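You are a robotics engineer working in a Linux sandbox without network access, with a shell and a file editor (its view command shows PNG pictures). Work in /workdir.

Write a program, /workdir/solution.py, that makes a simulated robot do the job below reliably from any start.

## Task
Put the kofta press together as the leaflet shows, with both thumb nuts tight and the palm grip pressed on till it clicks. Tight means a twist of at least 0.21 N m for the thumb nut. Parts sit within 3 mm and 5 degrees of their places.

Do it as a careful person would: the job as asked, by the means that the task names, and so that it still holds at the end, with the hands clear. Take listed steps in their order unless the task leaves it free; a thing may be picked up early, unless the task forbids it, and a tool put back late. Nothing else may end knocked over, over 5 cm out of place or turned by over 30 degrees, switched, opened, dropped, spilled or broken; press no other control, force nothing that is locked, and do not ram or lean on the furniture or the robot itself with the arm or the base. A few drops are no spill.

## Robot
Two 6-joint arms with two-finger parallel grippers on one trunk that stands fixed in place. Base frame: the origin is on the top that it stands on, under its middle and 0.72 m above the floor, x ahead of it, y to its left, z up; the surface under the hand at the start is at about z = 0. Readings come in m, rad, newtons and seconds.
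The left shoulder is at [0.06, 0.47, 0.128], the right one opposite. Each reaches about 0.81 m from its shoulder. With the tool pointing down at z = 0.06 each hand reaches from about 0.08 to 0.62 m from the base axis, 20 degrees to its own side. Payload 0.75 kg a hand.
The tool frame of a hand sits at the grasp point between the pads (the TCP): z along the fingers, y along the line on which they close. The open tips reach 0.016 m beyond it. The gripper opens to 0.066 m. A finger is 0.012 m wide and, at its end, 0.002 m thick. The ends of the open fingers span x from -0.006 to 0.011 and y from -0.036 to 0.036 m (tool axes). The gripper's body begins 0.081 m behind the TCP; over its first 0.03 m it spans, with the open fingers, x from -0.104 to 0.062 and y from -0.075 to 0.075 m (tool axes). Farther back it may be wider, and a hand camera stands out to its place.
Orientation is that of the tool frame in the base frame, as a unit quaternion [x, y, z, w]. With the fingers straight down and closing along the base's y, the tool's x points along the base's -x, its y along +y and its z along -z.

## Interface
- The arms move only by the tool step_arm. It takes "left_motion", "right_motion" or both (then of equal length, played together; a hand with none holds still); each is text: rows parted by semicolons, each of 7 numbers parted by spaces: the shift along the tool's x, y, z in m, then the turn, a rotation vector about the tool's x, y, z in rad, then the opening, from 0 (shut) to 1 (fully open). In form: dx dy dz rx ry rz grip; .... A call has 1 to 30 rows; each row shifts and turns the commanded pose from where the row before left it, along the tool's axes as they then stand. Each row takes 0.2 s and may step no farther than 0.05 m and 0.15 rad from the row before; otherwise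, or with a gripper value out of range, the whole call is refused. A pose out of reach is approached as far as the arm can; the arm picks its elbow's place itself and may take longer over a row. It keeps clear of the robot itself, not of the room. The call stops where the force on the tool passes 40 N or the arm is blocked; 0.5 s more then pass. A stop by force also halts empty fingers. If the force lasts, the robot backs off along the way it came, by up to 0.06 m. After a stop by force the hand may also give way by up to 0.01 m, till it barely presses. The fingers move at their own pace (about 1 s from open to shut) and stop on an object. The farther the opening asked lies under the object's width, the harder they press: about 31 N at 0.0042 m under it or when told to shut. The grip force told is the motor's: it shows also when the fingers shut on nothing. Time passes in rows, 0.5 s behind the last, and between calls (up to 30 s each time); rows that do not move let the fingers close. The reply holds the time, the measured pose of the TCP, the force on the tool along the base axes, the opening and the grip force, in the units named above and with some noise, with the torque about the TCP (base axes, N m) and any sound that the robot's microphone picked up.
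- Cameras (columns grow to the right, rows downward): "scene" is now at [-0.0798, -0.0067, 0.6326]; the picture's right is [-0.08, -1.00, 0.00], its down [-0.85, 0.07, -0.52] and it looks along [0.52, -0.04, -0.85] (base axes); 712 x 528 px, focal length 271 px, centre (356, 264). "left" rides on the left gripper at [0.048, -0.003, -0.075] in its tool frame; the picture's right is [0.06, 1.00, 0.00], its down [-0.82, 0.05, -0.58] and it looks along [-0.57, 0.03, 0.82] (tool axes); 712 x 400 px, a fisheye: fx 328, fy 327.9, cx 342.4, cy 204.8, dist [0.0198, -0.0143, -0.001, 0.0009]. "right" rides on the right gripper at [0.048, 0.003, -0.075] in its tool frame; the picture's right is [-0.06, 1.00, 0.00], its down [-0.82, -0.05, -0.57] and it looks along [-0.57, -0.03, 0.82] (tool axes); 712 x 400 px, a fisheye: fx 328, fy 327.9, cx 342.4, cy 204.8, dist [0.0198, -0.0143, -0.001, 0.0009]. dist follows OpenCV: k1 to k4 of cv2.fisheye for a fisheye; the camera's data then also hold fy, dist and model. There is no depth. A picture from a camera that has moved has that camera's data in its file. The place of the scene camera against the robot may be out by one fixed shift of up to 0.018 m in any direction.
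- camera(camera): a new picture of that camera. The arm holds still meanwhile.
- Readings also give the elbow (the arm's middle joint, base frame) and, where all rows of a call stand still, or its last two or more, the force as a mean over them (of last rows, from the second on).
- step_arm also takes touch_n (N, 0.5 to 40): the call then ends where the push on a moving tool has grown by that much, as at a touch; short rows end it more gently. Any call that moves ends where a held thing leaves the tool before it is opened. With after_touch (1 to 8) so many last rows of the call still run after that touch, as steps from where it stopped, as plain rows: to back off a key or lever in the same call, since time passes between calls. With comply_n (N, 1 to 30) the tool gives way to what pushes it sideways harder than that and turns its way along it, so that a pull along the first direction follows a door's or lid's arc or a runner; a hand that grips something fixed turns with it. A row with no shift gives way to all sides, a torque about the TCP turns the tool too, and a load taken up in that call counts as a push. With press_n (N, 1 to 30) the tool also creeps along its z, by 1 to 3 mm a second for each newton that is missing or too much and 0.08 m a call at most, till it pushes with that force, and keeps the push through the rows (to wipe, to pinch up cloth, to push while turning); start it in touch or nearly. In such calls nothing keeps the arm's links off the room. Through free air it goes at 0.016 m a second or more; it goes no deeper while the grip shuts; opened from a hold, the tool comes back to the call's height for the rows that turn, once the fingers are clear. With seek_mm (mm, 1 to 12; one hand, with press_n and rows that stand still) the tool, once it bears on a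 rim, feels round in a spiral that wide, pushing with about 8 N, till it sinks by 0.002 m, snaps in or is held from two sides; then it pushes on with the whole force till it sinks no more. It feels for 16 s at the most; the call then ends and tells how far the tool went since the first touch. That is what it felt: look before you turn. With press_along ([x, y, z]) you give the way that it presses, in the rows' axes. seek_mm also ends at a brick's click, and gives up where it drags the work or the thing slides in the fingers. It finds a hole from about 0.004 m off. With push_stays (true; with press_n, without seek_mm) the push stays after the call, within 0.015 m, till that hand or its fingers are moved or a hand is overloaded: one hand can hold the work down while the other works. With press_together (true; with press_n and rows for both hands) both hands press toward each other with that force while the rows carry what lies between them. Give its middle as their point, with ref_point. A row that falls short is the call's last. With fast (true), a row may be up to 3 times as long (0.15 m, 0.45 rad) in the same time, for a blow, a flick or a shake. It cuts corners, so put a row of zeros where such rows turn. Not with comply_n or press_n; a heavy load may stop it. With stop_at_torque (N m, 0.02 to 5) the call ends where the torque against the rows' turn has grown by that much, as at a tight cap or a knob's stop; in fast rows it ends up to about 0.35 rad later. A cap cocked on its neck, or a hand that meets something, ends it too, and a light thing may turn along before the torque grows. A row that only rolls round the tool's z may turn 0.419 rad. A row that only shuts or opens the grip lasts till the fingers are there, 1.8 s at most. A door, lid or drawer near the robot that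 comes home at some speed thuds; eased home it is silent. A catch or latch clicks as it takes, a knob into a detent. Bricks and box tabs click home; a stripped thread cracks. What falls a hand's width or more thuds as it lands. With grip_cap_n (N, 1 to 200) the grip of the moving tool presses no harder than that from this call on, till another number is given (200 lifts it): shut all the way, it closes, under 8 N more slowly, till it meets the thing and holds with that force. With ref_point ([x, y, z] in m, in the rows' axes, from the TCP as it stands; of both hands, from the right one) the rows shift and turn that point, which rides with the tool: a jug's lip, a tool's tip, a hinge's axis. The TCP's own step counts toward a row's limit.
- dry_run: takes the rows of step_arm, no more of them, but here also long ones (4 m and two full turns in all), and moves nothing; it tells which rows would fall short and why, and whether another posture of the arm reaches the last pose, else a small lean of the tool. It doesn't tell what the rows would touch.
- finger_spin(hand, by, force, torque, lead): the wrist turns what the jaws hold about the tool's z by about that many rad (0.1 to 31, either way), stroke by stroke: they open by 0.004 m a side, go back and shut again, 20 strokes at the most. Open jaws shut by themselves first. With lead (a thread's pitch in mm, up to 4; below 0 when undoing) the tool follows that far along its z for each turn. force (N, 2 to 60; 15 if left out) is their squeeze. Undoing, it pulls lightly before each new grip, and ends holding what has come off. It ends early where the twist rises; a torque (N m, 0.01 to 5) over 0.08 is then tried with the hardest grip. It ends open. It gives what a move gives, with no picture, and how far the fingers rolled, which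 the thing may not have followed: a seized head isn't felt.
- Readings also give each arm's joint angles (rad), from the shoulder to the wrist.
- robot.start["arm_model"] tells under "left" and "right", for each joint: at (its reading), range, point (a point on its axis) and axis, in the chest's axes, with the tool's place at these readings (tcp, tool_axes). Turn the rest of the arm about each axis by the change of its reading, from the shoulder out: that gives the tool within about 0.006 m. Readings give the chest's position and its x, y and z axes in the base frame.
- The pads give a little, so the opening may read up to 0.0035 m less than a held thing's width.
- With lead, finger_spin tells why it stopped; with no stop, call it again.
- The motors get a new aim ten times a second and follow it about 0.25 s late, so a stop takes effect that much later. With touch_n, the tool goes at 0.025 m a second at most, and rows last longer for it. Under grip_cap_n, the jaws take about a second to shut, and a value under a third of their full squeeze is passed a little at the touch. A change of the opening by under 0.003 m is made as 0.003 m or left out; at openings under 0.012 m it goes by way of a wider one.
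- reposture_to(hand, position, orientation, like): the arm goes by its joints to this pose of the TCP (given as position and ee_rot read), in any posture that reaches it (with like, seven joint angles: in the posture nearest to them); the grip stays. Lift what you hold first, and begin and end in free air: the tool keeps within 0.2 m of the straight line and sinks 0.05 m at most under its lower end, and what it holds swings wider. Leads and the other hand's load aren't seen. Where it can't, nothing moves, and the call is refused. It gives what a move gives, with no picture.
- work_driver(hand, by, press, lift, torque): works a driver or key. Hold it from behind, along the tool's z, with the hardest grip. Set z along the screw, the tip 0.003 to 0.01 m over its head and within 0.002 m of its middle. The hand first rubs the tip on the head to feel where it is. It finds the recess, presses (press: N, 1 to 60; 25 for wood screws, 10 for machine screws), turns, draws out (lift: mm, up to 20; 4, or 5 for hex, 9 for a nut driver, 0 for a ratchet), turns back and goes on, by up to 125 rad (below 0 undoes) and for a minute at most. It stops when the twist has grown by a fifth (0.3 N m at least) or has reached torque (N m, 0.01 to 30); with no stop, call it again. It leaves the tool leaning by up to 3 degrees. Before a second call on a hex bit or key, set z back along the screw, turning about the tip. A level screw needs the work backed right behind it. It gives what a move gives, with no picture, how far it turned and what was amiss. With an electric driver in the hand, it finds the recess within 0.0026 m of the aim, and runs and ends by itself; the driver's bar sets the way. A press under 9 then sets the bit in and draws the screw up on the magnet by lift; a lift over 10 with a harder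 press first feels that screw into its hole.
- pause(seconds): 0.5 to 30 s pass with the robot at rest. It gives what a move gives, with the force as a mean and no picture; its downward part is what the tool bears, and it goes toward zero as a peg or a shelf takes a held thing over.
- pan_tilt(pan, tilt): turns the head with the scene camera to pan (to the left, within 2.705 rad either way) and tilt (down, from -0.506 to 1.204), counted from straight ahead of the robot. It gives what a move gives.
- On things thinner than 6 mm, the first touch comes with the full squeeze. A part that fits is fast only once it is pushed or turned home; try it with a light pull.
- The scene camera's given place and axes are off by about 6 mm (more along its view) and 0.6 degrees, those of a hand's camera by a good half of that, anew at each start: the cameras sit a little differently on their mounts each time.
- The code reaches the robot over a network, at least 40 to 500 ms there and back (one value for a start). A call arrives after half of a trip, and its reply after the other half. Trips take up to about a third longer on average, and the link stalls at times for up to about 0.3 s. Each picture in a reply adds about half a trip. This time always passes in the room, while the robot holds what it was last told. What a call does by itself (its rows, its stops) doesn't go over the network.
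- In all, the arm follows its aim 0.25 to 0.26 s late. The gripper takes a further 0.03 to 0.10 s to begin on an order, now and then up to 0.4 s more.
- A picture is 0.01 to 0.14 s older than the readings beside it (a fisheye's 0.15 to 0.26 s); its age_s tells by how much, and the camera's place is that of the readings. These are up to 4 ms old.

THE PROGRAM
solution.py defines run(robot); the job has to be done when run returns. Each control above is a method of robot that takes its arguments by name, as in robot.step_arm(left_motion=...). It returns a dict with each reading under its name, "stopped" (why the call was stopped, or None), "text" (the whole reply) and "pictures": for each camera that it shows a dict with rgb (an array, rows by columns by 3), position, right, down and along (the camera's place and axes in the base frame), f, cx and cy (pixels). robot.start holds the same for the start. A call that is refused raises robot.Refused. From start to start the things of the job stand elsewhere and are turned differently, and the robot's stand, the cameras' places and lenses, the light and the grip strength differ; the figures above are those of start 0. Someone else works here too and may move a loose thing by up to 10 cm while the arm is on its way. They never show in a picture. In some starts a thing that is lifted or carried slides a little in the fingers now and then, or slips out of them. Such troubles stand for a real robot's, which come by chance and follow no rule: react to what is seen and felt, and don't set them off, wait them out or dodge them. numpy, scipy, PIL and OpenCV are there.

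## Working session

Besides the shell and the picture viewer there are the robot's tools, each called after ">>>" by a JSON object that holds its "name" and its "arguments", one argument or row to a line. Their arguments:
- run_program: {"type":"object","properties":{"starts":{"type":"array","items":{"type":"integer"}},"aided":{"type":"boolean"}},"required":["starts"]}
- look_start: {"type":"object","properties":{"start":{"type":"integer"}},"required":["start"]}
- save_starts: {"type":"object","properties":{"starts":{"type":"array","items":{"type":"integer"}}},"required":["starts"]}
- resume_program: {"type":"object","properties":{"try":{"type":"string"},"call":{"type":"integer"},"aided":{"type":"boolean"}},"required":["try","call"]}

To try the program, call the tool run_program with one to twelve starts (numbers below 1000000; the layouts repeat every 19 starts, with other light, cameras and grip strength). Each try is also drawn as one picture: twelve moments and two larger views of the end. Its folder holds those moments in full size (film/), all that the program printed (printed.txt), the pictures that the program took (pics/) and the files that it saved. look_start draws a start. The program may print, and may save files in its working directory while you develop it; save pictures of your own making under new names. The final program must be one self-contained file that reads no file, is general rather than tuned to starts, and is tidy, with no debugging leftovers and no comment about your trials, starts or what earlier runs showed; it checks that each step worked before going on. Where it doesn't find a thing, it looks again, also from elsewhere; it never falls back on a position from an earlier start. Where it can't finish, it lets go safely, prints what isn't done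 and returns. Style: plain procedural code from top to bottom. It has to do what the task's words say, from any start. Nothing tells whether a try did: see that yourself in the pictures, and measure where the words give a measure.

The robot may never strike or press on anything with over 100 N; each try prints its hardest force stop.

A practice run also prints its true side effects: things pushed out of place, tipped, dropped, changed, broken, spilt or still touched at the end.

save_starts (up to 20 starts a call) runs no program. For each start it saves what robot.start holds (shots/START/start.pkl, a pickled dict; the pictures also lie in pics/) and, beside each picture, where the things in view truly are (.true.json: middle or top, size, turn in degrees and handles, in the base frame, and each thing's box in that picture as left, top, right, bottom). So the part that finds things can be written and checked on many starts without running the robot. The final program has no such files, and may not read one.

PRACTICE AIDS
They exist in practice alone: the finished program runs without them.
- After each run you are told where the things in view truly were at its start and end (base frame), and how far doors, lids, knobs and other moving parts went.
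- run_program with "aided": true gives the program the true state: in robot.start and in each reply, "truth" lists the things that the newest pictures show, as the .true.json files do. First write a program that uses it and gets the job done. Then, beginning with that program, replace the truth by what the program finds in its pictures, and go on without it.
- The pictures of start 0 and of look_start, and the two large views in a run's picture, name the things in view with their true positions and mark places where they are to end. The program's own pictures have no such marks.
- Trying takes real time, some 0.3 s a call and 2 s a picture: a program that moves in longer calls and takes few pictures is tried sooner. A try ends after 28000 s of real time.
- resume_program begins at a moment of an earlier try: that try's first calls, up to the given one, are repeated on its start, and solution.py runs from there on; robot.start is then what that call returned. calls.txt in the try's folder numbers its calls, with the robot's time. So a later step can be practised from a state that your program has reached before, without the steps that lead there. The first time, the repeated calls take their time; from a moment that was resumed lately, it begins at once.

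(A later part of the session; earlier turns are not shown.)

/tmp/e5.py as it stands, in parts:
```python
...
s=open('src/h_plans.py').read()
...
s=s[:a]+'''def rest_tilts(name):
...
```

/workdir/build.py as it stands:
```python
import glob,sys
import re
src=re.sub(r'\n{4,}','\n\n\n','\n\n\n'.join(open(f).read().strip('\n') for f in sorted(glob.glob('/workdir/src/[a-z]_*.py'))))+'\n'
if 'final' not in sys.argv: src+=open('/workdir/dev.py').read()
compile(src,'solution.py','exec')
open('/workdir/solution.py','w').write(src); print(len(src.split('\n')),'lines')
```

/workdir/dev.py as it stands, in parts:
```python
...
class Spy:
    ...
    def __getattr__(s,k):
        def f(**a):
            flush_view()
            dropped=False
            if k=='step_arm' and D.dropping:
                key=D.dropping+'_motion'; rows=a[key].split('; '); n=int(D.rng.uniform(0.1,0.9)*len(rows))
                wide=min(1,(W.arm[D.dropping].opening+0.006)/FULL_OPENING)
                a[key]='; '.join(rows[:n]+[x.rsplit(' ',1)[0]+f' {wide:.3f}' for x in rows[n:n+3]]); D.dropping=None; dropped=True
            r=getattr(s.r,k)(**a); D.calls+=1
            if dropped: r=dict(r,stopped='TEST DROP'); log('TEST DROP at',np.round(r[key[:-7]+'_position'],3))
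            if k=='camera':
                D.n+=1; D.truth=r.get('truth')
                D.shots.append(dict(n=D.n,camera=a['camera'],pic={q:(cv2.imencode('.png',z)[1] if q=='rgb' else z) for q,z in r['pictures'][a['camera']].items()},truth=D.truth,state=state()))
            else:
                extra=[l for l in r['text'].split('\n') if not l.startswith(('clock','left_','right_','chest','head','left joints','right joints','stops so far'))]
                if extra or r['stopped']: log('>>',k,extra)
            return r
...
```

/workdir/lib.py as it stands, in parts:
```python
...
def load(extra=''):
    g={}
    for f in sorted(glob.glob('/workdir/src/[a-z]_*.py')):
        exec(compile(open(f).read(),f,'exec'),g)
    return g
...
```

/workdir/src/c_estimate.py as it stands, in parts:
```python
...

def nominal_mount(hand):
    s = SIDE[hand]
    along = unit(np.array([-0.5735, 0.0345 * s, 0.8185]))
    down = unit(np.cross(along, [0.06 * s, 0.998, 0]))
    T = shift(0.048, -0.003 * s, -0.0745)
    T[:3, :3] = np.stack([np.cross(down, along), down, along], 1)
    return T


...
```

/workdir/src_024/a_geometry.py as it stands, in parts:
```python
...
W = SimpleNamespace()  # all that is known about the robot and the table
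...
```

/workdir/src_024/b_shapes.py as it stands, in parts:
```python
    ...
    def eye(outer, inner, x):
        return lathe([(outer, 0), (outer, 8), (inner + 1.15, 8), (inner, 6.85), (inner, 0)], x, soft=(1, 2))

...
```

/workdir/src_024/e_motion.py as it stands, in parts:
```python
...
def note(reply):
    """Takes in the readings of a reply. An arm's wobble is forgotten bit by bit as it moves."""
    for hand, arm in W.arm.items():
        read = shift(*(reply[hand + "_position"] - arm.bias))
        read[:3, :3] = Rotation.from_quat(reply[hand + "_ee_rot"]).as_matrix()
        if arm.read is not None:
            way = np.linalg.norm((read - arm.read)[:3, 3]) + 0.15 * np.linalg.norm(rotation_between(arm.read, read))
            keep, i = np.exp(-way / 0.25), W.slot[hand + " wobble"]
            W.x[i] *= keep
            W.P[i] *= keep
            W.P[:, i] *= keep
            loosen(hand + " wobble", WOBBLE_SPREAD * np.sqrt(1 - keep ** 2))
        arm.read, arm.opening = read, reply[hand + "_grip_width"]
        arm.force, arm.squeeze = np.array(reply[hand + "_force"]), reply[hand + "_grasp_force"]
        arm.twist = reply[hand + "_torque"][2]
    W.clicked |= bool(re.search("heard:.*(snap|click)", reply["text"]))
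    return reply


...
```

>>> {"name": "run_program", "arguments": {
  "starts": [100,101,102,103,104,105,106,107,108,109,110,111]
}}

```text
start 100: the program ran to its end; ended at 2222 s after 1138 calls; force stops 0; side effects: none; picture: runs/025_start100/film.png
truly, at the start (base frame, m): press base middle [0.415, 0.064, 0.096], turned -90.0 degrees; drip cup middle [0.487, -0.112, 0.01], turned -152.0 degrees; leg sleeve middle [0.469, 0.473, 0.025], turned -41.0 degrees; leg sleeve middle [0.289, -0.007, 0.025], turned 71.0 degrees; ring cradle middle [0.438, 0.326, 0.02], turned -89.0 degrees; brass nozzle middle [0.25, 0.171, 0.022], turned -62.0 degrees; steel barrel middle [0.567, -0.011, 0.04], turned 34.0 degrees; piston middle [0.612, -0.225, 0.066], turned 63.0 degrees; barrel guide middle [0.415, -0.295, 0.009], turned -116.0 degrees; yoke bar middle [0.528, 0.327, 0.02], turned -89.0 degrees; thumb nut middle [0.259, 0.046, 0.007], turned 152.0 degrees; thumb nut middle [0.426, -0.208, 0.007], turned 101.0 degrees; palm grip middle [0.191, -0.262, 0.014], turned -67.0 degrees; wooden rest middle [0.478, 0.327, 0.008], turned -89.0 degrees; drying board middle [0.325, 0.39, 0.022], turned -90.0 degrees; leaflet middle [0.697, 0.464, 0.133], turned -86.0 degrees
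truly, at the end (base frame, m): press base middle [0.366, 0.136, 0.096], turned -130.0 degrees; drip cup middle [0.365, 0.135, 0.026], turned -130.0 degrees; leg sleeve middle [0.405, 0.183, 0.041], turned -51.0 degrees; leg sleeve middle [0.326, 0.088, 0.041], turned 69.0 degrees; ring cradle middle [0.365, 0.136, 0.07], turned -130.0 degrees; brass nozzle middle [0.366, 0.136, 0.068], turned -72.0 degrees; steel barrel middle [0.366, 0.136, 0.118], turned -80.0 degrees; piston middle [0.366, 0.136, 0.144], turned 129.0 degrees; barrel guide middle [0.366, 0.136, 0.159], turned 141.0 degrees; yoke bar middle [0.366, 0.135, 0.172], turned -130.0 degrees; thumb nut middle [0.405, 0.183, 0.184], turned -151.0 degrees; thumb nut middle [0.326, 0.088, 0.182], turned -4.0 degrees; palm grip middle [0.366, 0.136, 0.212], turned 104.0 degrees; drying board middle [0.325, 0.39, 0.022], turned -90.0 degrees
Trouble: the cup is not where it was
The press is assembled.

start 101: the program ran to its end; ended at 2244 s after 1064 calls; force stops 0; side effects: none; picture: runs/025_start101/film.png
truly, at the start (base frame, m): press base middle [0.545, 0.024, 0.096], turned 173.0 degrees; drip cup middle [0.242, -0.098, 0.01], turned 129.0 degrees; leg sleeve middle [0.362, 0.029, 0.025], turned 8.0 degrees; leg sleeve middle [0.595, 0.297, 0.025], turned -141.0 degrees; ring cradle middle [0.425, 0.292, 0.02], turned -88.0 degrees; brass nozzle middle [0.424, 0.448, 0.022], turned 4.0 degrees; steel barrel middle [0.263, 0.156, 0.04], turned 73.0 degrees; piston middle [0.431, -0.1, 0.066], turned -13.0 degrees; barrel guide middle [0.367, -0.249, 0.009], turned 162.0 degrees; yoke bar middle [0.515, 0.295, 0.02], turned -88.0 degrees; thumb nut middle [0.508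, -0.248, 0.007], turned -78.0 degrees; thumb nut middle [0.44, -0.165, 0.007], turned -50.0 degrees; palm grip middle [0.304, 0.036, 0.014], turned -13.0 degrees; drying board middle [0.325, 0.34, 0.022], turned -90.0 degrees; wooden rest middle [0.465, 0.293, 0.008], turned -88.0 degrees
truly, at the end (base frame, m): press base middle [0.36, 0.078, 0.096], turned -141.0 degrees; drip cup middle [0.36, 0.077, 0.026], turned 80.0 degrees; leg sleeve middle [0.312, 0.039, 0.041], turned 37.0 degrees; leg sleeve middle [0.408, 0.116, 0.041], turned -169.0 degrees; ring cradle middle [0.359, 0.077, 0.07], turned -141.0 degrees; brass nozzle middle [0.359, 0.078, 0.068], turned -40.0 degrees; steel barrel middle [0.36, 0.078, 0.118], turned 36.0 degrees; barrel guide middle [0.359, 0.078, 0.159], turned 21.0 degrees; yoke bar middle [0.359, 0.078, 0.172], turned 39.0 degrees; thumb nut middle [0.408, 0.117, 0.182], turned -134.0 degrees; thumb nut middle [0.312, 0.039, 0.184], turned -130.0 degrees; palm grip middle [0.359, 0.078, 0.212], turned -19.0 degrees; drying board middle [0.325, 0.34, 0.022], turned -90.0 degrees
Trouble: the nozzle is not where it was
The press is assembled.

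start 102: the program ran to its end; ended at 1656 s after 934 calls; force stops 0; side effects: none; picture: runs/025_start102/film.png
truly, at the start (base frame, m): press base middle [0.226, -0.053, 0.096], turned -27.0 degrees; drip cup middle [0.537, -0.133, 0.01], turned -2.0 degrees; leg sleeve middle [0.294, 0.262, 0.037], turned -131.0 degrees; leg sleeve middle [0.241, 0.126, 0.025], turned 37.0 degrees; ring cradle middle [0.388, 0.307, 0.02], turned -98.0 degrees; brass nozzle middle [0.175, 0.361, 0.022], turned -117.0 degrees; steel barrel middle [0.311, -0.318, 0.04], turned 73.0 degrees; piston middle [0.333, 0.084, 0.066], turned 173.0 degrees; barrel guide middle [0.34, -0.213, 0.009], turned 172.0 degrees; yoke bar middle [0.478, 0.295, 0.02], turned -98.0 degrees; thumb nut middle [0.448, -0.18, 0.007], turned 174.0 degrees; thumb nut middle [0.615, -0.05, 0.007], turned -67.0 degrees; palm grip middle [0.421, 0.018, 0.014], turned 19.0 degrees; drying board middle [0.279, 0.316, 0.022], turned -90.0 degrees; wooden rest middle [0.428, 0.301, 0.008], turned -98.0 degrees; leaflet middle [0.682, 0.299, 0.133], turned -88.0 degrees
truly, at the end (base frame, m): press base middle [0.225, -0.055, 0.096], turned -26.0 degrees; drip cup middle [0.225, -0.055, 0.026], turned -146.0 degrees; leg sleeve middle [0.281, -0.082, 0.041], turned 10.0 degrees; leg sleeve middle [0.169, -0.028, 0.041], turned 73.0 degrees; ring cradle middle [0.225, -0.055, 0.07], turned 154.0 degrees; brass nozzle middle [0.225, -0.056, 0.068], turned -6.0 degrees; steel barrel middle [0.225, -0.055, 0.118], turned 153.0 degrees; barrel guide middle [0.224, -0.055, 0.159], turned -138.0 degrees; yoke bar middle [0.224, -0.055, 0.172], turned 154.0 degrees; thumb nut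 middle [0.28, -0.082, 0.183], turned -79.0 degrees; thumb nut middle [0.169, -0.028, 0.182], turned -169.0 degrees; palm grip middle [0.224, -0.054, 0.212], turned 25.0 degrees; drying board middle [0.279, 0.316, 0.022], turned -90.0 degrees; wooden rest middle [0.428, 0.301, 0.008], turned -98.0 degrees
Trouble: the right arm was stopped: stopped in row 6 (right hand): the held thing left the tool; the commanded pose is now the measured one
The press is assembled.

start 103: the program ran to its end; ended at 1496 s after 353 calls; force stops 1, the hardest at 49 N; side effects: none; picture: runs/025_start103/film.png
truly, at the start (base frame, m): press base middle [0.322, 0.005, 0.096], turned 141.0 degrees; drip cup middle [0.215, -0.171, 0.01], turned -30.0 degrees; leg sleeve middle [0.244, 0.365, 0.025], turned 119.0 degrees; leg sleeve middle [0.44, 0.136, 0.025], turned -24.0 degrees; ring cradle middle [0.289, 0.242, 0.02], turned -83.0 degrees; brass nozzle middle [0.058, 0.15, 0.022], turned -102.0 degrees; steel barrel middle [0.137, 0.04, 0.04], turned -158.0 degrees; piston middle [0.087, -0.168, 0.066], turned -15.0 degrees; barrel guide middle [0.228, -0.482, 0.009], turned 78.0 degrees; yoke bar middle [0.379, 0.253, 0.02], turned -83.0 degrees; thumb nut middle [0.342, -0.323, 0.007], turned -174.0 degrees; thumb nut middle [0.291, -0.14, 0.007], turned 52.0 degrees; palm grip middle [0.082, -0.331, 0.014], turned -34.0 degrees; wooden rest middle [0.329, 0.247, 0.008], turned -83.0 degrees; leaflet middle [0.576, 0.257, 0.133], turned -89.0 degrees; drying board middle [0.093, 0.238, 0.022], turned -62.0 degrees
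truly, at the end (base frame, m): press base middle [0.439, -0.186, 0.096], turned 126.0 degrees; drip cup middle [0.215, -0.171, 0.01], turned -30.0 degrees; leg sleeve middle [0.244, 0.365, 0.025], turned 119.0 degrees; leg sleeve middle [0.44, 0.136, 0.025], turned -24.0 degrees; ring cradle middle [0.289, 0.242, 0.02], turned -83.0 degrees; brass nozzle middle [0.058, 0.15, 0.022], turned -102.0 degrees; steel barrel middle [0.137, 0.04, 0.04], turned -158.0 degrees; piston middle [0.087, -0.158, 0.066], turned -15.0 degrees; barrel guide middle [0.228, -0.482, 0.009], turned 78.0 degrees; yoke bar middle [0.379, 0.253, 0.02], turned -83.0 degrees; thumb nut middle [0.342, -0.323, 0.007], turned -174.0 degrees; thumb nut middle [0.291, -0.14, 0.007], turned 52.0 degrees; palm grip middle [0.082, -0.331, 0.014], turned -34.0 degrees
Trouble: the cup is not where it was
Trouble: the cup is not where it was
Trouble: no hand can take the cup
Trouble: the cup is not where it was
Trouble: the cup is not where it was
Trouble: the right arm was stopped: stopped in row 6 (right hand): the force on the tool passed its limit at 49 N (the readings are from after the stop); the commanded pose is now the measured one
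Trouble: the cup is not where it was
Trouble: no hand can take the cup
Not done: fitting the cup, fitting the sleeve, fitting the sleeve 2, fitting the cradle, fitting the nozzle, fitting the barrel, fitting the piston, fitting the guide, fitting the yoke, fitting the nut, fitting the nut 2, tightening the nuts, pressing on the palm grip

start 104: the program ran to its end; ended at 2038 s after 930 calls; force stops 0; side effects: none; picture: runs/025_start104/film.png
truly, at the start (base frame, m): press base middle [0.332, -0.094, 0.096], turned 175.0 degrees; drip cup middle [0.3, 0.094, 0.01], turned -160.0 degrees; leg sleeve middle [0.488, 0.385, 0.025], turned 160.0 degrees; leg sleeve middle [0.472, 0.02, 0.025], turned -122.0 degrees; ring cradle middle [0.463, 0.243, 0.02], turned -102.0 degrees; brass nozzle middle [0.211, 0.42, 0.022], turned 29.0 degrees; steel barrel middle [0.311, -0.227, 0.04], turned 157.0 degrees; piston middle [0.121, -0.296, 0.066], turned -54.0 degrees; barrel guide middle [0.455, -0.222, 0.009], turned 88.0 degrees; yoke bar middle [0.551, 0.225, 0.02], turned -102.0 degrees; thumb nut middle [0.581, -0.098, 0.007], turned -172.0 degrees; thumb nut middle [0.427, -0.334, 0.007], turned -123.0 degrees; palm grip middle [0.628, -0.197, 0.014], turned 167.0 degrees; wooden rest middle [0.502, 0.235, 0.008], turned -102.0 degrees; drying board middle [0.24, 0.266, 0.022], turned -85.0 degrees; leaflet middle [0.714, 0.234, 0.133], turned -94.0 degrees
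truly, at the end (base frame, m): press base middle [0.333, -0.096, 0.096], turned 174.0 degrees; drip cup middle [0.333, -0.096, 0.026], turned 93.0 degrees; leg sleeve middle [0.271, -0.089, 0.041], turned -56.0 degrees; leg sleeve middle [0.394, -0.103, 0.041], turned -104.0 degrees; ring cradle middle [0.333, -0.095, 0.07], turned 173.0 degrees; brass nozzle middle [0.333, -0.095, 0.068], turned 127.0 degrees; steel barrel middle [0.332, -0.095, 0.118], turned 150.0 degrees; piston middle [0.332, -0.095, 0.144], turned 45.0 degrees; barrel guide middle [0.333, -0.095, 0.159], turned 110.0 degrees; yoke bar middle [0.333, -0.095, 0.172], turned 173.0 degrees; thumb nut middle [0.394, -0.103, 0.182], turned -47.0 degrees; thumb nut middle [0.271, -0.089, 0.183], turned 59.0 degrees; palm grip middle [0.332, -0.095, 0.212], turned -170.0 degrees; drying board middle [0.24, 0.266, 0.022], turned -85.0 degrees
Trouble: the cup is not where it was
Trouble: the right arm was stopped on its way: stopped in row 11 (right hand): the held thing left the tool; the commanded pose is now the measured one
The press is assembled.

start 105: the program ran to its end; ended at 1960 s after 1110 calls; force stops 0; side effects: none; picture: runs/025_start105/film.png
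truly, at the start (base frame, m): press base middle [0.361, -0.095, 0.096], turned 52.0 degrees; drip cup middle [0.326, -0.512, 0.01], turned -161.0 degrees; leg sleeve middle [0.485, 0.296, 0.025], turned -110.0 degrees; leg sleeve middle [0.597, -0.034, 0.025], turned 169.0 degrees; ring cradle middle [0.351, 0.156, 0.02], turned -97.0 degrees; brass nozzle middle [0.123, 0.045, 0.022], turned -41.0 degrees; steel barrel middle [0.58, -0.126, 0.04], turned 65.0 degrees; piston middle [0.618, -0.211, 0.066], turned -121.0 degrees; barrel guide middle [0.526, -0.542, 0.009], turned 60.0 degrees; yoke bar middle [0.44, 0.145, 0.02], turned -97.0 degrees; thumb nut middle [0.536, -0.243, 0.007], turned 19.0 degrees; thumb nut middle [0.227, -0.357, 0.007], turned -134.0 degrees; palm grip middle [0.546, 0.096, 0.014], turned 108.0 degrees; wooden rest middle [0.391, 0.151, 0.008], turned -97.0 degrees; drying board middle [0.2, 0.17, 0.022], turned -88.0 degrees; leaflet middle [0.726, 0.194, 0.133], turned -91.0 degrees
truly, at the end (base frame, m): press base middle [0.326, -0.136, 0.096], turned 50.0 degrees; drip cup middle [0.326, -0.135, 0.026], turned -51.0 degrees; leg sleeve middle [0.286, -0.184, 0.041], turned -67.0 degrees; leg sleeve middle [0.366, -0.088, 0.041], turned 165.0 degrees; ring cradle middle [0.326, -0.135, 0.07], turned -130.0 degrees; brass nozzle middle [0.326, -0.136, 0.068], turned -110.0 degrees; steel barrel middle [0.326, -0.135, 0.118], turned 102.0 degrees; piston middle [0.326, -0.135, 0.144], turned -98.0 degrees; barrel guide middle [0.326, -0.135, 0.159], turned 131.0 degrees; yoke bar middle [0.325, -0.135, 0.172], turned -130.0 degrees; thumb nut middle [0.366, -0.088, 0.182], turned 107.0 degrees; thumb nut middle [0.286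, -0.183, 0.184], turned -162.0 degrees; palm grip middle [0.326, -0.135, 0.212], turned 37.0 degrees
Trouble: the right arm was stopped on its way: stopped in row 8 (right hand): the held thing left the tool; the commanded pose is now the measured one
Trouble: the yoke doesn't go in
The press is assembled.

start 106: the program ran to its end; ended at 1839 s after 873 calls; force stops 0; side effects: none; picture: runs/025_start106/film.png
truly, at the start (base frame, m): press base middle [0.265, -0.013, 0.096], turned 64.0 degrees; drip cup middle [0.49, -0.293, 0.01], turned 5.0 degrees; leg sleeve middle [0.09, 0.099, 0.025], turned -169.0 degrees; leg sleeve middle [0.4, 0.048, 0.025], turned -3.0 degrees; ring cradle middle [0.263, 0.267, 0.02], turned -92.0 degrees; brass nozzle middle [0.068, 0.2, 0.022], turned -147.0 degrees; steel barrel middle [0.24, -0.337, 0.04], turned 25.0 degrees; piston middle [0.023, -0.298, 0.066], turned -118.0 degrees; barrel guide middle [0.286, -0.528, 0.009], turned 82.0 degrees; yoke bar middle [0.352, 0.263, 0.02], turned -92.0 degrees; thumb nut middle [0.422, -0.205, 0.007], turned 22.0 degrees; thumb nut middle [0.431, -0.104, 0.007], turned -152.0 degrees; palm grip middle [0.209, -0.222, 0.014], turned 109.0 degrees; wooden rest middle [0.302, 0.265, 0.008], turned -92.0 degrees; drying board middle [0.131, 0.229, 0.022], turned -91.0 degrees; leaflet middle [0.57, 0.284, 0.133], turned -87.0 degrees
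truly, at the end (base frame, m): press base middle [0.265, -0.012, 0.096], turned 64.0 degrees; drip cup middle [0.265, -0.012, 0.026], turned 84.0 degrees; leg sleeve middle [0.292, 0.043, 0.041], turned 131.0 degrees; leg sleeve middle [0.237, -0.068, 0.041], turned 26.0 degrees; ring cradle middle [0.264, -0.013, 0.07], turned -117.0 degrees; brass nozzle middle [0.264, -0.013, 0.068], turned 38.0 degrees; steel barrel middle [0.264, -0.013, 0.118], turned -166.0 degrees; piston middle [0.264, -0.013, 0.144], turned 66.0 degrees; barrel guide middle [0.264, -0.012, 0.159], turned -51.0 degrees; yoke bar middle [0.264, -0.012, 0.172], turned 63.0 degrees; thumb nut middle [0.292, 0.043, 0.182], turned 163.0 degrees; thumb nut middle [0.237, -0.068, 0.183], turned 42.0 degrees; palm grip middle [0.264, -0.012, 0.212], turned -83.0 degrees; wooden rest middle [0.302, 0.265, 0.008], turned -92.0 degrees
The press is assembled.

start 107: the program ran to its end; ended at 1641 s after 959 calls; force stops 0; side effects: none; picture: runs/025_start107/film.png
truly, at the start (base frame, m): press base middle [0.298, 0.121, 0.096], turned 102.0 degrees; drip cup middle [0.671, 0.031, 0.01], turned 133.0 degrees; leg sleeve middle [0.254, 0.395, 0.025], turned 93.0 degrees; leg sleeve middle [0.417, 0.279, 0.009], turned 85.0 degrees; ring cradle middle [0.447, 0.394, 0.02], turned -85.0 degrees; brass nozzle middle [0.283, 0.52, 0.022], turned -148.0 degrees; steel barrel middle [0.371, -0.079, 0.04], turned 69.0 degrees; piston middle [0.275, -0.223, 0.066], turned -101.0 degrees; barrel guide middle [0.417, -0.23, 0.009], turned -51.0 degrees; yoke bar middle [0.537, 0.401, 0.02], turned -85.0 degrees; thumb nut middle [0.531, 0.079, 0.007], turned 98.0 degrees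; thumb nut middle [0.463, -0.008, 0.007], turned -43.0 degrees; palm grip middle [0.512, -0.125, 0.014], turned -3.0 degrees; drying board middle [0.336, 0.384, 0.022], turned -90.0 degrees; wooden rest middle [0.487, 0.397, 0.008], turned -85.0 degrees
truly, at the end (base frame, m): press base middle [0.297, 0.121, 0.096], turned 100.0 degrees; drip cup middle [0.297, 0.121, 0.026], turned -83.0 degrees; leg sleeve middle [0.287, 0.182, 0.041], turned 133.0 degrees; leg sleeve middle [0.307, 0.06, 0.041], turned -28.0 degrees; ring cradle middle [0.297, 0.121, 0.07], turned -81.0 degrees; brass nozzle middle [0.296, 0.121, 0.068], turned 160.0 degrees; steel barrel middle [0.297, 0.121, 0.118], turned 1.0 degrees; barrel guide middle [0.297, 0.122, 0.159], turned 122.0 degrees; yoke bar middle [0.297, 0.121, 0.172], turned -80.0 degrees; thumb nut middle [0.286, 0.182, 0.182], turned 165.0 degrees; thumb nut middle [0.308, 0.06, 0.184], turned 174.0 degrees; palm grip middle [0.297, 0.121, 0.212], turned 67.0 degrees; drying board middle [0.336, 0.384, 0.022], turned -90.0 degrees; wooden rest middle [0.487, 0.397, 0.008], turned -85.0 degrees
The press is assembled.

start 108: the program ran to its end; ended at 1925 s after 970 calls; force stops 0; side effects: none; picture: runs/025_start108/film.png
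truly, at the start (base frame, m): press base middle [0.347, -0.136, 0.096], turned 132.0 degrees; drip cup middle [0.232, -0.473, 0.01], turned 159.0 degrees; leg sleeve middle [0.263, 0.17, 0.009], turned -93.0 degrees; leg sleeve middle [0.321, 0.335, 0.009], turned 9.0 degrees; ring cradle middle [0.45, 0.192, 0.02], turned -76.0 degrees; brass nozzle middle [0.223, 0.134, 0.022], turned -93.0 degrees; steel barrel middle [0.264, -0.354, 0.04], turned 147.0 degrees; piston middle [0.471, -0.348, 0.066], turned 17.0 degrees; barrel guide middle [0.4, -0.574, 0.009], turned -134.0 degrees; yoke bar middle [0.537, 0.214, 0.02], turned -76.0 degrees; thumb nut middle [0.499, -0.225, 0.007], turned 105.0 degrees; thumb nut middle [0.522, -0.043, 0.007], turned -173.0 degrees; palm grip middle [0.619, -0.092, 0.014], turned 95.0 degrees; drying board middle [0.335, 0.185, 0.022], turned -88.0 degrees; wooden rest middle [0.489, 0.202, 0.008], turned -76.0 degrees; leaflet middle [0.713, 0.181, 0.133], turned -89.0 degrees
truly, at the end (base frame, m): press base middle [0.346, -0.136, 0.096], turned 132.0 degrees; drip cup middle [0.347, -0.136, 0.026], turned -113.0 degrees; leg sleeve middle [0.387, -0.182, 0.041], turned 109.0 degrees; leg sleeve middle [0.306, -0.09, 0.041], turned -116.0 degrees; ring cradle middle [0.346, -0.136, 0.07], turned 131.0 degrees; brass nozzle middle [0.347, -0.136, 0.068], turned -98.0 degrees; steel barrel middle [0.347, -0.136, 0.118], turned -156.0 degrees; piston middle [0.346, -0.136, 0.144], turned 47.0 degrees; barrel guide middle [0.346, -0.136, 0.159], turned -43.0 degrees; yoke bar middle [0.347, -0.136, 0.172], turned -49.0 degrees; thumb nut middle [0.388, -0.183, 0.182], turned -90.0 degrees; thumb nut middle [0.305, -0.09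, 0.183], turned -88.0 degrees; palm grip middle [0.346, -0.136, 0.212], turned 93.0 degrees
Trouble: there is no way to set the sleeve down
The press is assembled.

start 109: the program ran to its end; ended at 2329 s after 1159 calls; force stops 0; side effects: none; picture: runs/025_start109/film.png
truly, at the start (base frame, m): press base middle [0.373, 0.043, 0.096], turned 105.0 degrees; drip cup middle [0.216, -0.122, 0.01], turned 136.0 degrees; leg sleeve middle [0.412, 0.388, 0.025], turned -139.0 degrees; leg sleeve middle [0.108, 0.074, 0.037], turned 134.0 degrees; ring cradle middle [0.267, 0.248, 0.02], turned -98.0 degrees; brass nozzle middle [0.038, 0.221, 0.021], turned 87.0 degrees; steel barrel middle [0.531, -0.071, 0.04], turned 134.0 degrees; piston middle [0.194, -0.224, 0.066], turned 5.0 degrees; barrel guide middle [0.299, -0.388, 0.009], turned 101.0 degrees; yoke bar middle [0.356, 0.236, 0.02], turned -98.0 degrees; thumb nut middle [0.256, -0.315, 0.007], turned 127.0 degrees; thumb nut middle [0.157, 0.008, 0.007], turned -3.0 degrees; palm grip middle [0.481, -0.237, 0.014], turned 99.0 degrees; wooden rest middle [0.307, 0.243, 0.008], turned -98.0 degrees; drying board middle [0.102, 0.185, 0.022], turned -108.0 degrees; leaflet middle [0.616, 0.218, 0.133], turned -94.0 degrees
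truly, at the end (base frame, m): press base middle [0.326, -0.17, 0.096], turned 89.0 degrees; drip cup middle [0.326, -0.169, 0.026], turned 121.0 degrees; leg sleeve middle [0.328, -0.109, 0.041], turned 78.0 degrees; leg sleeve middle [0.325, -0.232, 0.041], turned 131.0 degrees; ring cradle middle [0.326, -0.17, 0.07], turned -92.0 degrees; brass nozzle middle [0.326, -0.17, 0.068], turned -148.0 degrees; steel barrel middle [0.326, -0.17, 0.118], turned 172.0 degrees; piston middle [0.326, -0.17, 0.144], turned 4.0 degrees; barrel guide middle [0.326, -0.17, 0.159], turned 131.0 degrees; yoke bar middle [0.326, -0.171, 0.172], turned 88.0 degrees; thumb nut middle [0.325, -0.232, 0.183], turned -71.0 degrees; thumb nut middle [0.328, -0.108, 0.182], turned 157.0 degrees; palm grip middle [0.327, -0.17, 0.212], turned 114.0 degrees
Trouble: the right arm was stopped: stopped in row 4 (right hand): the held thing left the tool; the commanded pose is now the measured one
Trouble: no hand can take the barrel
Trouble: the guide is not where it was
The press is assembled.

start 110: the program ran to its end; ended at 1846 s after 991 calls; force stops 0; side effects: none; picture: runs/025_start110/film.png
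truly, at the start (base frame, m): press base middle [0.298, 0.022, 0.096], turned 74.0 degrees; drip cup middle [0.506, -0.14, 0.01], turned -5.0 degrees; leg sleeve middle [0.149, 0.153, 0.025], turned 2.0 degrees; leg sleeve middle [0.188, 0.007, 0.025], turned -1.0 degrees; ring cradle middle [0.339, 0.229, 0.02], turned -77.0 degrees; brass nozzle middle [0.125, 0.267, 0.022], turned 27.0 degrees; steel barrel middle [0.123, -0.005, 0.04], turned -72.0 degrees; piston middle [0.396, -0.392, 0.066], turned 71.0 degrees; barrel guide middle [0.229, -0.398, 0.009], turned -49.0 degrees; yoke bar middle [0.427, 0.249, 0.02], turned -77.0 degrees; thumb nut middle [0.087, -0.226, 0.007], turned 156.0 degrees; thumb nut middle [0.373, -0.133, 0.007], turned -169.0 degrees; palm grip middle [0.181, -0.168, 0.014], turned -39.0 degrees; wooden rest middle [0.378, 0.238, 0.008], turned -77.0 degrees; drying board middle [0.225, 0.29, 0.022], turned -90.0 degrees; leaflet middle [0.615, 0.334, 0.133], turned -84.0 degrees
truly, at the end (base frame, m): press base middle [0.3, 0.022, 0.096], turned 73.0 degrees; drip cup middle [0.3, 0.023, 0.026], turned -22.0 degrees; leg sleeve middle [0.281, -0.037, 0.041], turned -10.0 degrees; leg sleeve middle [0.318, 0.081, 0.041], turned 37.0 degrees; ring cradle middle [0.299, 0.022, 0.07], turned -107.0 degrees; brass nozzle middle [0.299, 0.022, 0.068], turned -95.0 degrees; steel barrel middle [0.299, 0.022, 0.118], turned -58.0 degrees; piston middle [0.299, 0.022, 0.144], turned -37.0 degrees; barrel guide middle [0.299, 0.022, 0.159], turned -156.0 degrees; yoke bar middle [0.299, 0.022, 0.172], turned -107.0 degrees; thumb nut middle [0.318, 0.082, 0.182], turned 63.0 degrees; thumb nut middle [0.281, -0.037, 0.184], turned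 152.0 degrees; palm grip middle [0.299, 0.022, 0.212], turned -25.0 degrees; drying board middle [0.225, 0.29, 0.022], turned -90.0 degrees
Trouble: the yoke doesn't go in
The press is assembled.

start 111: the program ran to its end; ended at 1900 s after 876 calls; force stops 0; side effects: none; picture: runs/025_start111/film.png
truly, at the start (base frame, m): press base middle [0.149, -0.126, 0.096], turned -167.0 degrees; drip cup middle [0.326, -0.166, 0.01], turned 7.0 degrees; leg sleeve middle [0.129, 0.101, 0.025], turned -50.0 degrees; leg sleeve middle [0.374, 0.033, 0.025], turned -32.0 degrees; ring cradle middle [0.281, 0.193, 0.02], turned -94.0 degrees; brass nozzle middle [0.263, 0.38, 0.022], turned -161.0 degrees; steel barrel middle [0.451, 0.044, 0.04], turned -171.0 degrees; piston middle [0.297, -0.069, 0.066], turned 48.0 degrees; barrel guide middle [0.053, -0.3, 0.009], turned 141.0 degrees; yoke bar middle [0.371, 0.186, 0.02], turned -94.0 degrees; thumb nut middle [0.223, -0.307, 0.007], turned 54.0 degrees; thumb nut middle [0.37, -0.319, 0.007], turned 48.0 degrees; palm grip middle [0.362, -0.388, 0.014], turned -34.0 degrees; wooden rest middle [0.321, 0.19, 0.008], turned -94.0 degrees; drying board middle [0.175, 0.24, 0.022], turned -90.0 degrees; leaflet middle [0.561, 0.313, 0.133], turned -89.0 degrees
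truly, at the end (base frame, m): press base middle [0.148, -0.125, 0.096], turned -168.0 degrees; drip cup middle [0.149, -0.125, 0.026], turned 20.0 degrees; leg sleeve middle [0.209, -0.112, 0.041], turned -98.0 degrees; leg sleeve middle [0.088, -0.138, 0.041], turned -66.0 degrees; ring cradle middle [0.149, -0.125, 0.07], turned -168.0 degrees; brass nozzle middle [0.149, -0.125, 0.068], turned -73.0 degrees; steel barrel middle [0.148, -0.125, 0.118], turned -53.0 degrees; barrel guide middle [0.148, -0.125, 0.159], turned 108.0 degrees; yoke bar middle [0.148, -0.124, 0.172], turned 12.0 degrees; thumb nut middle [0.088, -0.138, 0.183], turned -76.0 degrees; thumb nut middle [0.209, -0.112, 0.182], turned -176.0 degrees; palm grip middle [0.148, -0.125, 0.212], turned 24.0 degrees
The press is assembled.
```

View /workdir/runs/025_start103/film.png

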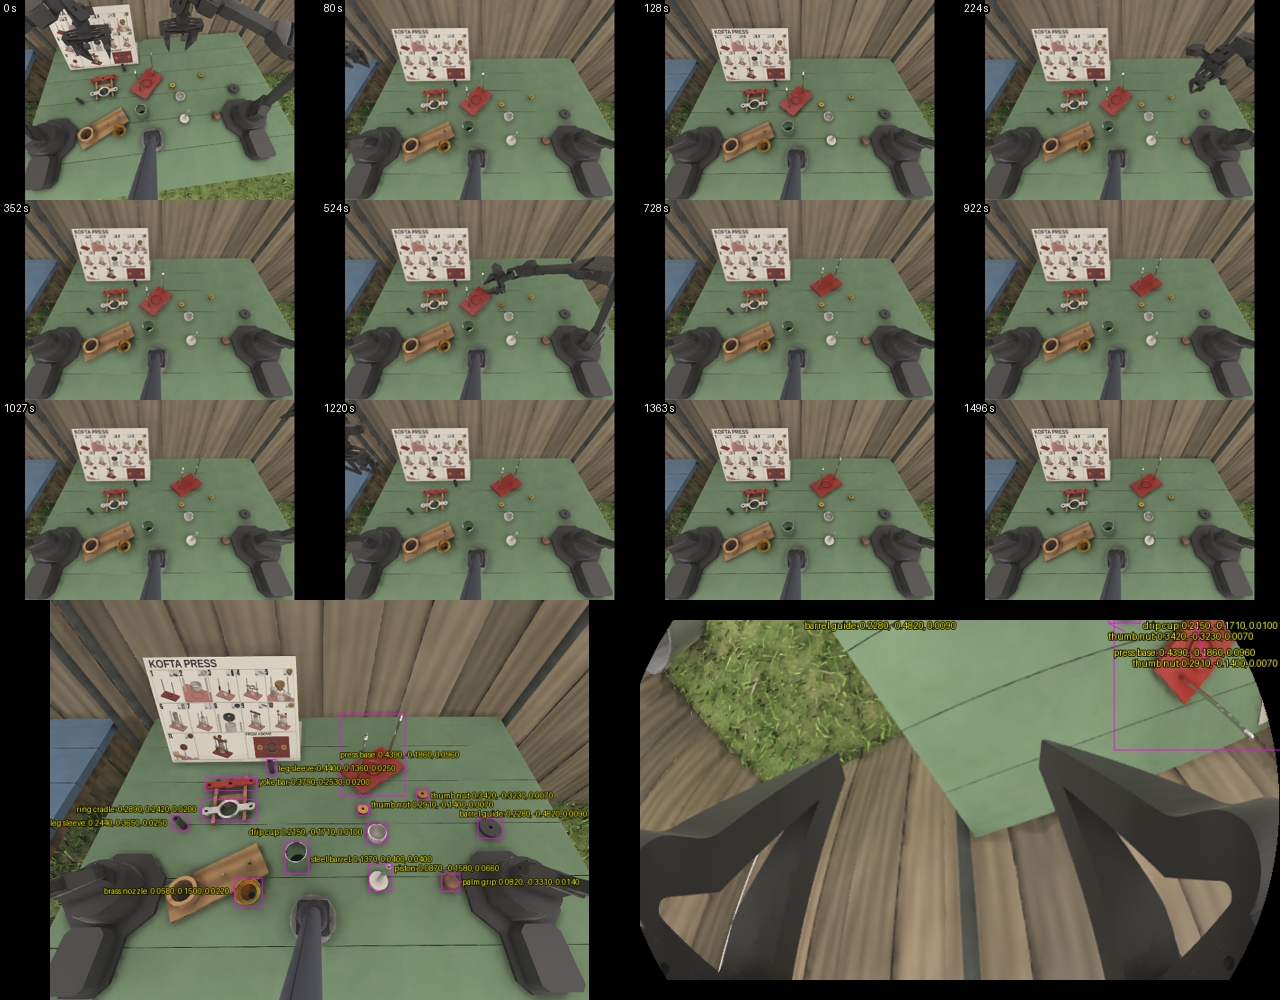

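```bash
cd /workdir; ls runs/025_start103 runs/025_start103/pics | head -14; sed -i 's/^DROPS=4/DROPS=0/' dev.py; python build.py
```

```text
runs/025_start103:
calls.txt
film
film.png
pics
printed.txt
solution.py

runs/025_start103/pics:
000_left.json
000_left.png
000_right.json
000_right.png
000_scene.json
2342 lines
```

>>> {"name": "run_program", "arguments": {
  "starts": [103],
  "aided": true
}}

```text
start 103: the program ran to its end; ended at 2249 s after 1046 calls; force stops 0; side effects: none; picture: runs/026_start103/film.png
truly, at the start (base frame, m): press base middle [0.322, 0.005, 0.096], turned 141.0 degrees; drip cup middle [0.215, -0.171, 0.01], turned -30.0 degrees; leg sleeve middle [0.244, 0.365, 0.025], turned 119.0 degrees; leg sleeve middle [0.44, 0.136, 0.025], turned -24.0 degrees; ring cradle middle [0.289, 0.242, 0.02], turned -83.0 degrees; brass nozzle middle [0.058, 0.15, 0.022], turned -102.0 degrees; steel barrel middle [0.137, 0.04, 0.04], turned -158.0 degrees; piston middle [0.087, -0.168, 0.066], turned -15.0 degrees; barrel guide middle [0.228, -0.482, 0.009], turned 78.0 degrees; yoke bar middle [0.379, 0.253, 0.02], turned -83.0 degrees; thumb nut middle [0.342, -0.323, 0.007], turned -174.0 degrees; thumb nut middle [0.291, -0.14, 0.007], turned 52.0 degrees; palm grip middle [0.082, -0.331, 0.014], turned -34.0 degrees; wooden rest middle [0.329, 0.247, 0.008], turned -83.0 degrees; leaflet middle [0.576, 0.257, 0.133], turned -89.0 degrees; drying board middle [0.093, 0.238, 0.022], turned -62.0 degrees
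truly, at the end (base frame, m): press base middle [0.435, -0.181, 0.096], turned 125.0 degrees; drip cup middle [0.435, -0.181, 0.026], turned -100.0 degrees; leg sleeve middle [0.4, -0.131, 0.041], turned -116.0 degrees; leg sleeve middle [0.471, -0.232, 0.041], turned 42.0 degrees; ring cradle middle [0.435, -0.182, 0.07], turned -55.0 degrees; brass nozzle middle [0.436, -0.181, 0.068], turned 137.0 degrees; steel barrel middle [0.436, -0.181, 0.118], turned -154.0 degrees; piston middle [0.435, -0.182, 0.144], turned -70.0 degrees; barrel guide middle [0.436, -0.182, 0.159], turned -129.0 degrees; yoke bar middle [0.435, -0.182, 0.172], turned 125.0 degrees; thumb nut middle [0.471, -0.232, 0.183], turned -64.0 degrees; thumb nut middle [0.399, -0.131, 0.182], turned -144.0 degrees; palm grip middle [0.436, -0.182, 0.212], turned 46.0 degrees
The press is assembled.
cpu 259
```

```bash
cd /workdir; head -c 500 runs/025_start103/pics/001_scene.json 2>/dev/null | tr -d ' \n'; echo; ls runs/025_start103/pics/*.png | wc -l; ls runs/025_start103/pics/*.png | sed 's/.*\///; s/.png//' | head -44 | tr '\n' ' '; echo; sed -n 1,6p runs/025_start103/calls.txt | cut -c1-160; cat runs/025_start103/pics/$(ls runs/025_start103/pics | grep "left.json" | sed -n 2p) | tr -d ' \n' | cut -c1-600
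```

```text
92
000_left 000_right 000_scene 008_scene 012_left 015_left 018_left 022_left 029_right 032_right 035_right 039_right 043_scene 045_right 049_right 053_right 056_right 058_right 065_left 069_left 076_right 081_left 085_right 090_left 096_right 100_scene 103_right 106_right 108_right 114_left 118_left 125_right 129_scene 132_right 136_right 142_left 144_left 146_left 148_left 151_left 153_left 158_right 161_right 199_right 
1 1.3 s pan_tilt
2 8.3 s step_arm
3 10.7 s step_arm
4 17.7 s step_arm
5 20.1 s step_arm
6 20.5 s camera
{"position":[0.2097,0.1905,0.3183],"right":[0.835,0.5502,-0.0027],"down":[0.3896,-0.5878,0.709],"along":[0.3886,-0.593,-0.7052],"f":328.0,"cx":342.4,"cy":204.8,"fy":327.9,"dist":[0.0198,-0.0143,-0.001,0.0009],"model":"fisheye","age_s":0.212}
```

```bash
cd /workdir && cat > replay.py <<'E'
"""replay.py RUN npics : runs the dev build on the pictures of an unaided run (moves are faked)"""
import sys,glob,json,os,re,pickle,numpy as np,cv2
from scipy.spatial.transform import Rotation as R
run,N=sys.argv[1],int(sys.argv[2]); start=int(run.split('start')[1])
src=''.join(open(f).read()+'\n' for f in sorted(glob.glob('/workdir/src/[a-z]_*.py')))+open('/workdir/dev.py').read()
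g={}; exec(compile(src,'dev','exec'),g); g['DROPS']=0; W=g['W']
files=[f for f in sorted(glob.glob(f'/workdir/runs/{run}/pics/*.png')) if '/000_' not in f]
T=json.load(open(f'/workdir/shots/{start%19}/pics/000_scene.true.json')); T=T if isinstance(T,list) else T['things']
class Done(Exception): pass
class Fake:
    class Refused(Exception): pass
    def __init__(s):
        s.n=0; s.pose={}
        for h in ('left','right'): s.pose[h]=s.tool(h,json.load(open(f'/workdir/runs/{run}/pics/000_{h}.json')))
        s.start=s.reply()
    def tool(s,h,j):
        E=np.eye(4); E[:3]=np.stack([j[k] for k in('right','down','along','position')],1); E[:3,:3]=R.from_matrix(E[:3,:3]).as_matrix(); return E@np.linalg.inv(g['nominal_mount'](h))
    def reply(s):
        r=dict(text='',stopped=None,truth=T)
        for h,P in s.pose.items(): r.update({h+'_position':P[:3,3].copy(),h+'_ee_rot':R.from_matrix(P[:3,:3]).as_quat(),h+'_grip_width':0.0661,h+'_force':[0,0,0],h+'_grasp_force':0,h+'_torque':[0,0,0]})
        return r
    def pan_tilt(s,**k): return s.reply()
    def step_arm(s,**k):
        for h in s.pose:
            if h+'_motion' in k: s.pose[h]=W.arm[h].aim.copy()
        return s.reply()
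    def camera(s,camera):
        if s.n>=N or camera not in files[s.n]: print('stop at',s.n,camera,files[s.n]); raise Done
        f=files[s.n]; s.n+=1; j=json.load(open(f[:-4]+'.json')); j['rgb']=cv2.imread(f)[:,:,::-1].copy()
        if camera!='scene': s.pose[camera]=s.tool(camera,j); g['note'](s.reply())
        return dict(s.reply(),pictures={camera:j})
os.makedirs(f'/workdir/runs/re{start}',exist_ok=True); os.chdir(f'/workdir/runs/re{start}'); g['run'](Fake())
E
OMP_NUM_THREADS=1 python replay.py 025_start103 34 | tail -4; grep " pic " runs/re103/log.txt | grep "cup\|piston" | sed 's/  */ /g' | python -c "
import sys,re
for l in sys.stdin: print(re.search(r'pic \d+ \w+',l).group(0),' '.join(dict.fromkeys(re.findall(r'(?:cup|piston):[^;]*;',l))))" | cut -c1-200
```

```text
                                                                          ^^^^^^^^^^
Done

cpu 80
pic 1 scene piston:none; piston:0.49 e[134 6 0] t0/0; cup:0.81 e[-129 15 0] t0/0;
pic 3 left cup:0.62 e[-121 7 0] t0/0;
pic 7 right piston:0.40 e[142 -2 0] t0/0;
pic 8 right piston:0.45 e[142 -2 0] t0/0;
pic 9 right piston:0.35 e[142 -2 0] t0/0;
pic 14 right piston:0.00 e[142 -1 0] t0/0; piston:0.38 e[141 6 0] t0/0; piston:0.00 e[141 6 0] t0/0;
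pic 15 right piston:0.00 e[141 6 0] t0/0; piston:0.38 e[136 1 0] t0/0; piston:0.00 e[136 1 0] t0/0;
pic 16 left piston:none; piston:0.00 e[444 30 -52] t100/0;
pic 17 left piston:none; piston:0.46 e[137 -9 0] t0/0; piston:0.00 e[137 -9 0] t0/0;
pic 18 right piston:none; piston:0.53 e[173 36 -52] t100/0; piston:0.00 e[173 36 -52] t100/0;
pic 20 right piston:none; piston:0.51 e[116 37 -52] t100/0; piston:0.00 e[116 37 -52] t100/0;
pic 21 left piston:0.65 e[562 227 -52] t100/0; piston:0.00 e[562 227 -52] t100/0;
pic 22 right piston:0.00 e[562 227 -52] t100/0; piston:0.00 e[563 236 0] t0/0;
pic 23 scene piston:none; piston:0.50 e[142 -3 0] t0/0;
pic 24 right piston:0.00 e[142 -3 0] t0/0; piston:0.32 e[135 4 0] t0/0; piston:0.00 e[135 4 0] t0/0;
pic 25 right cup:0.00 e[-121 9 0] t0/0; cup:0.47 e[-117 14 0] t180/0; cup:0.93 e[-117 16 -20] t172/0; cup:0.92 e[-117 18 -23] t172/0;
```

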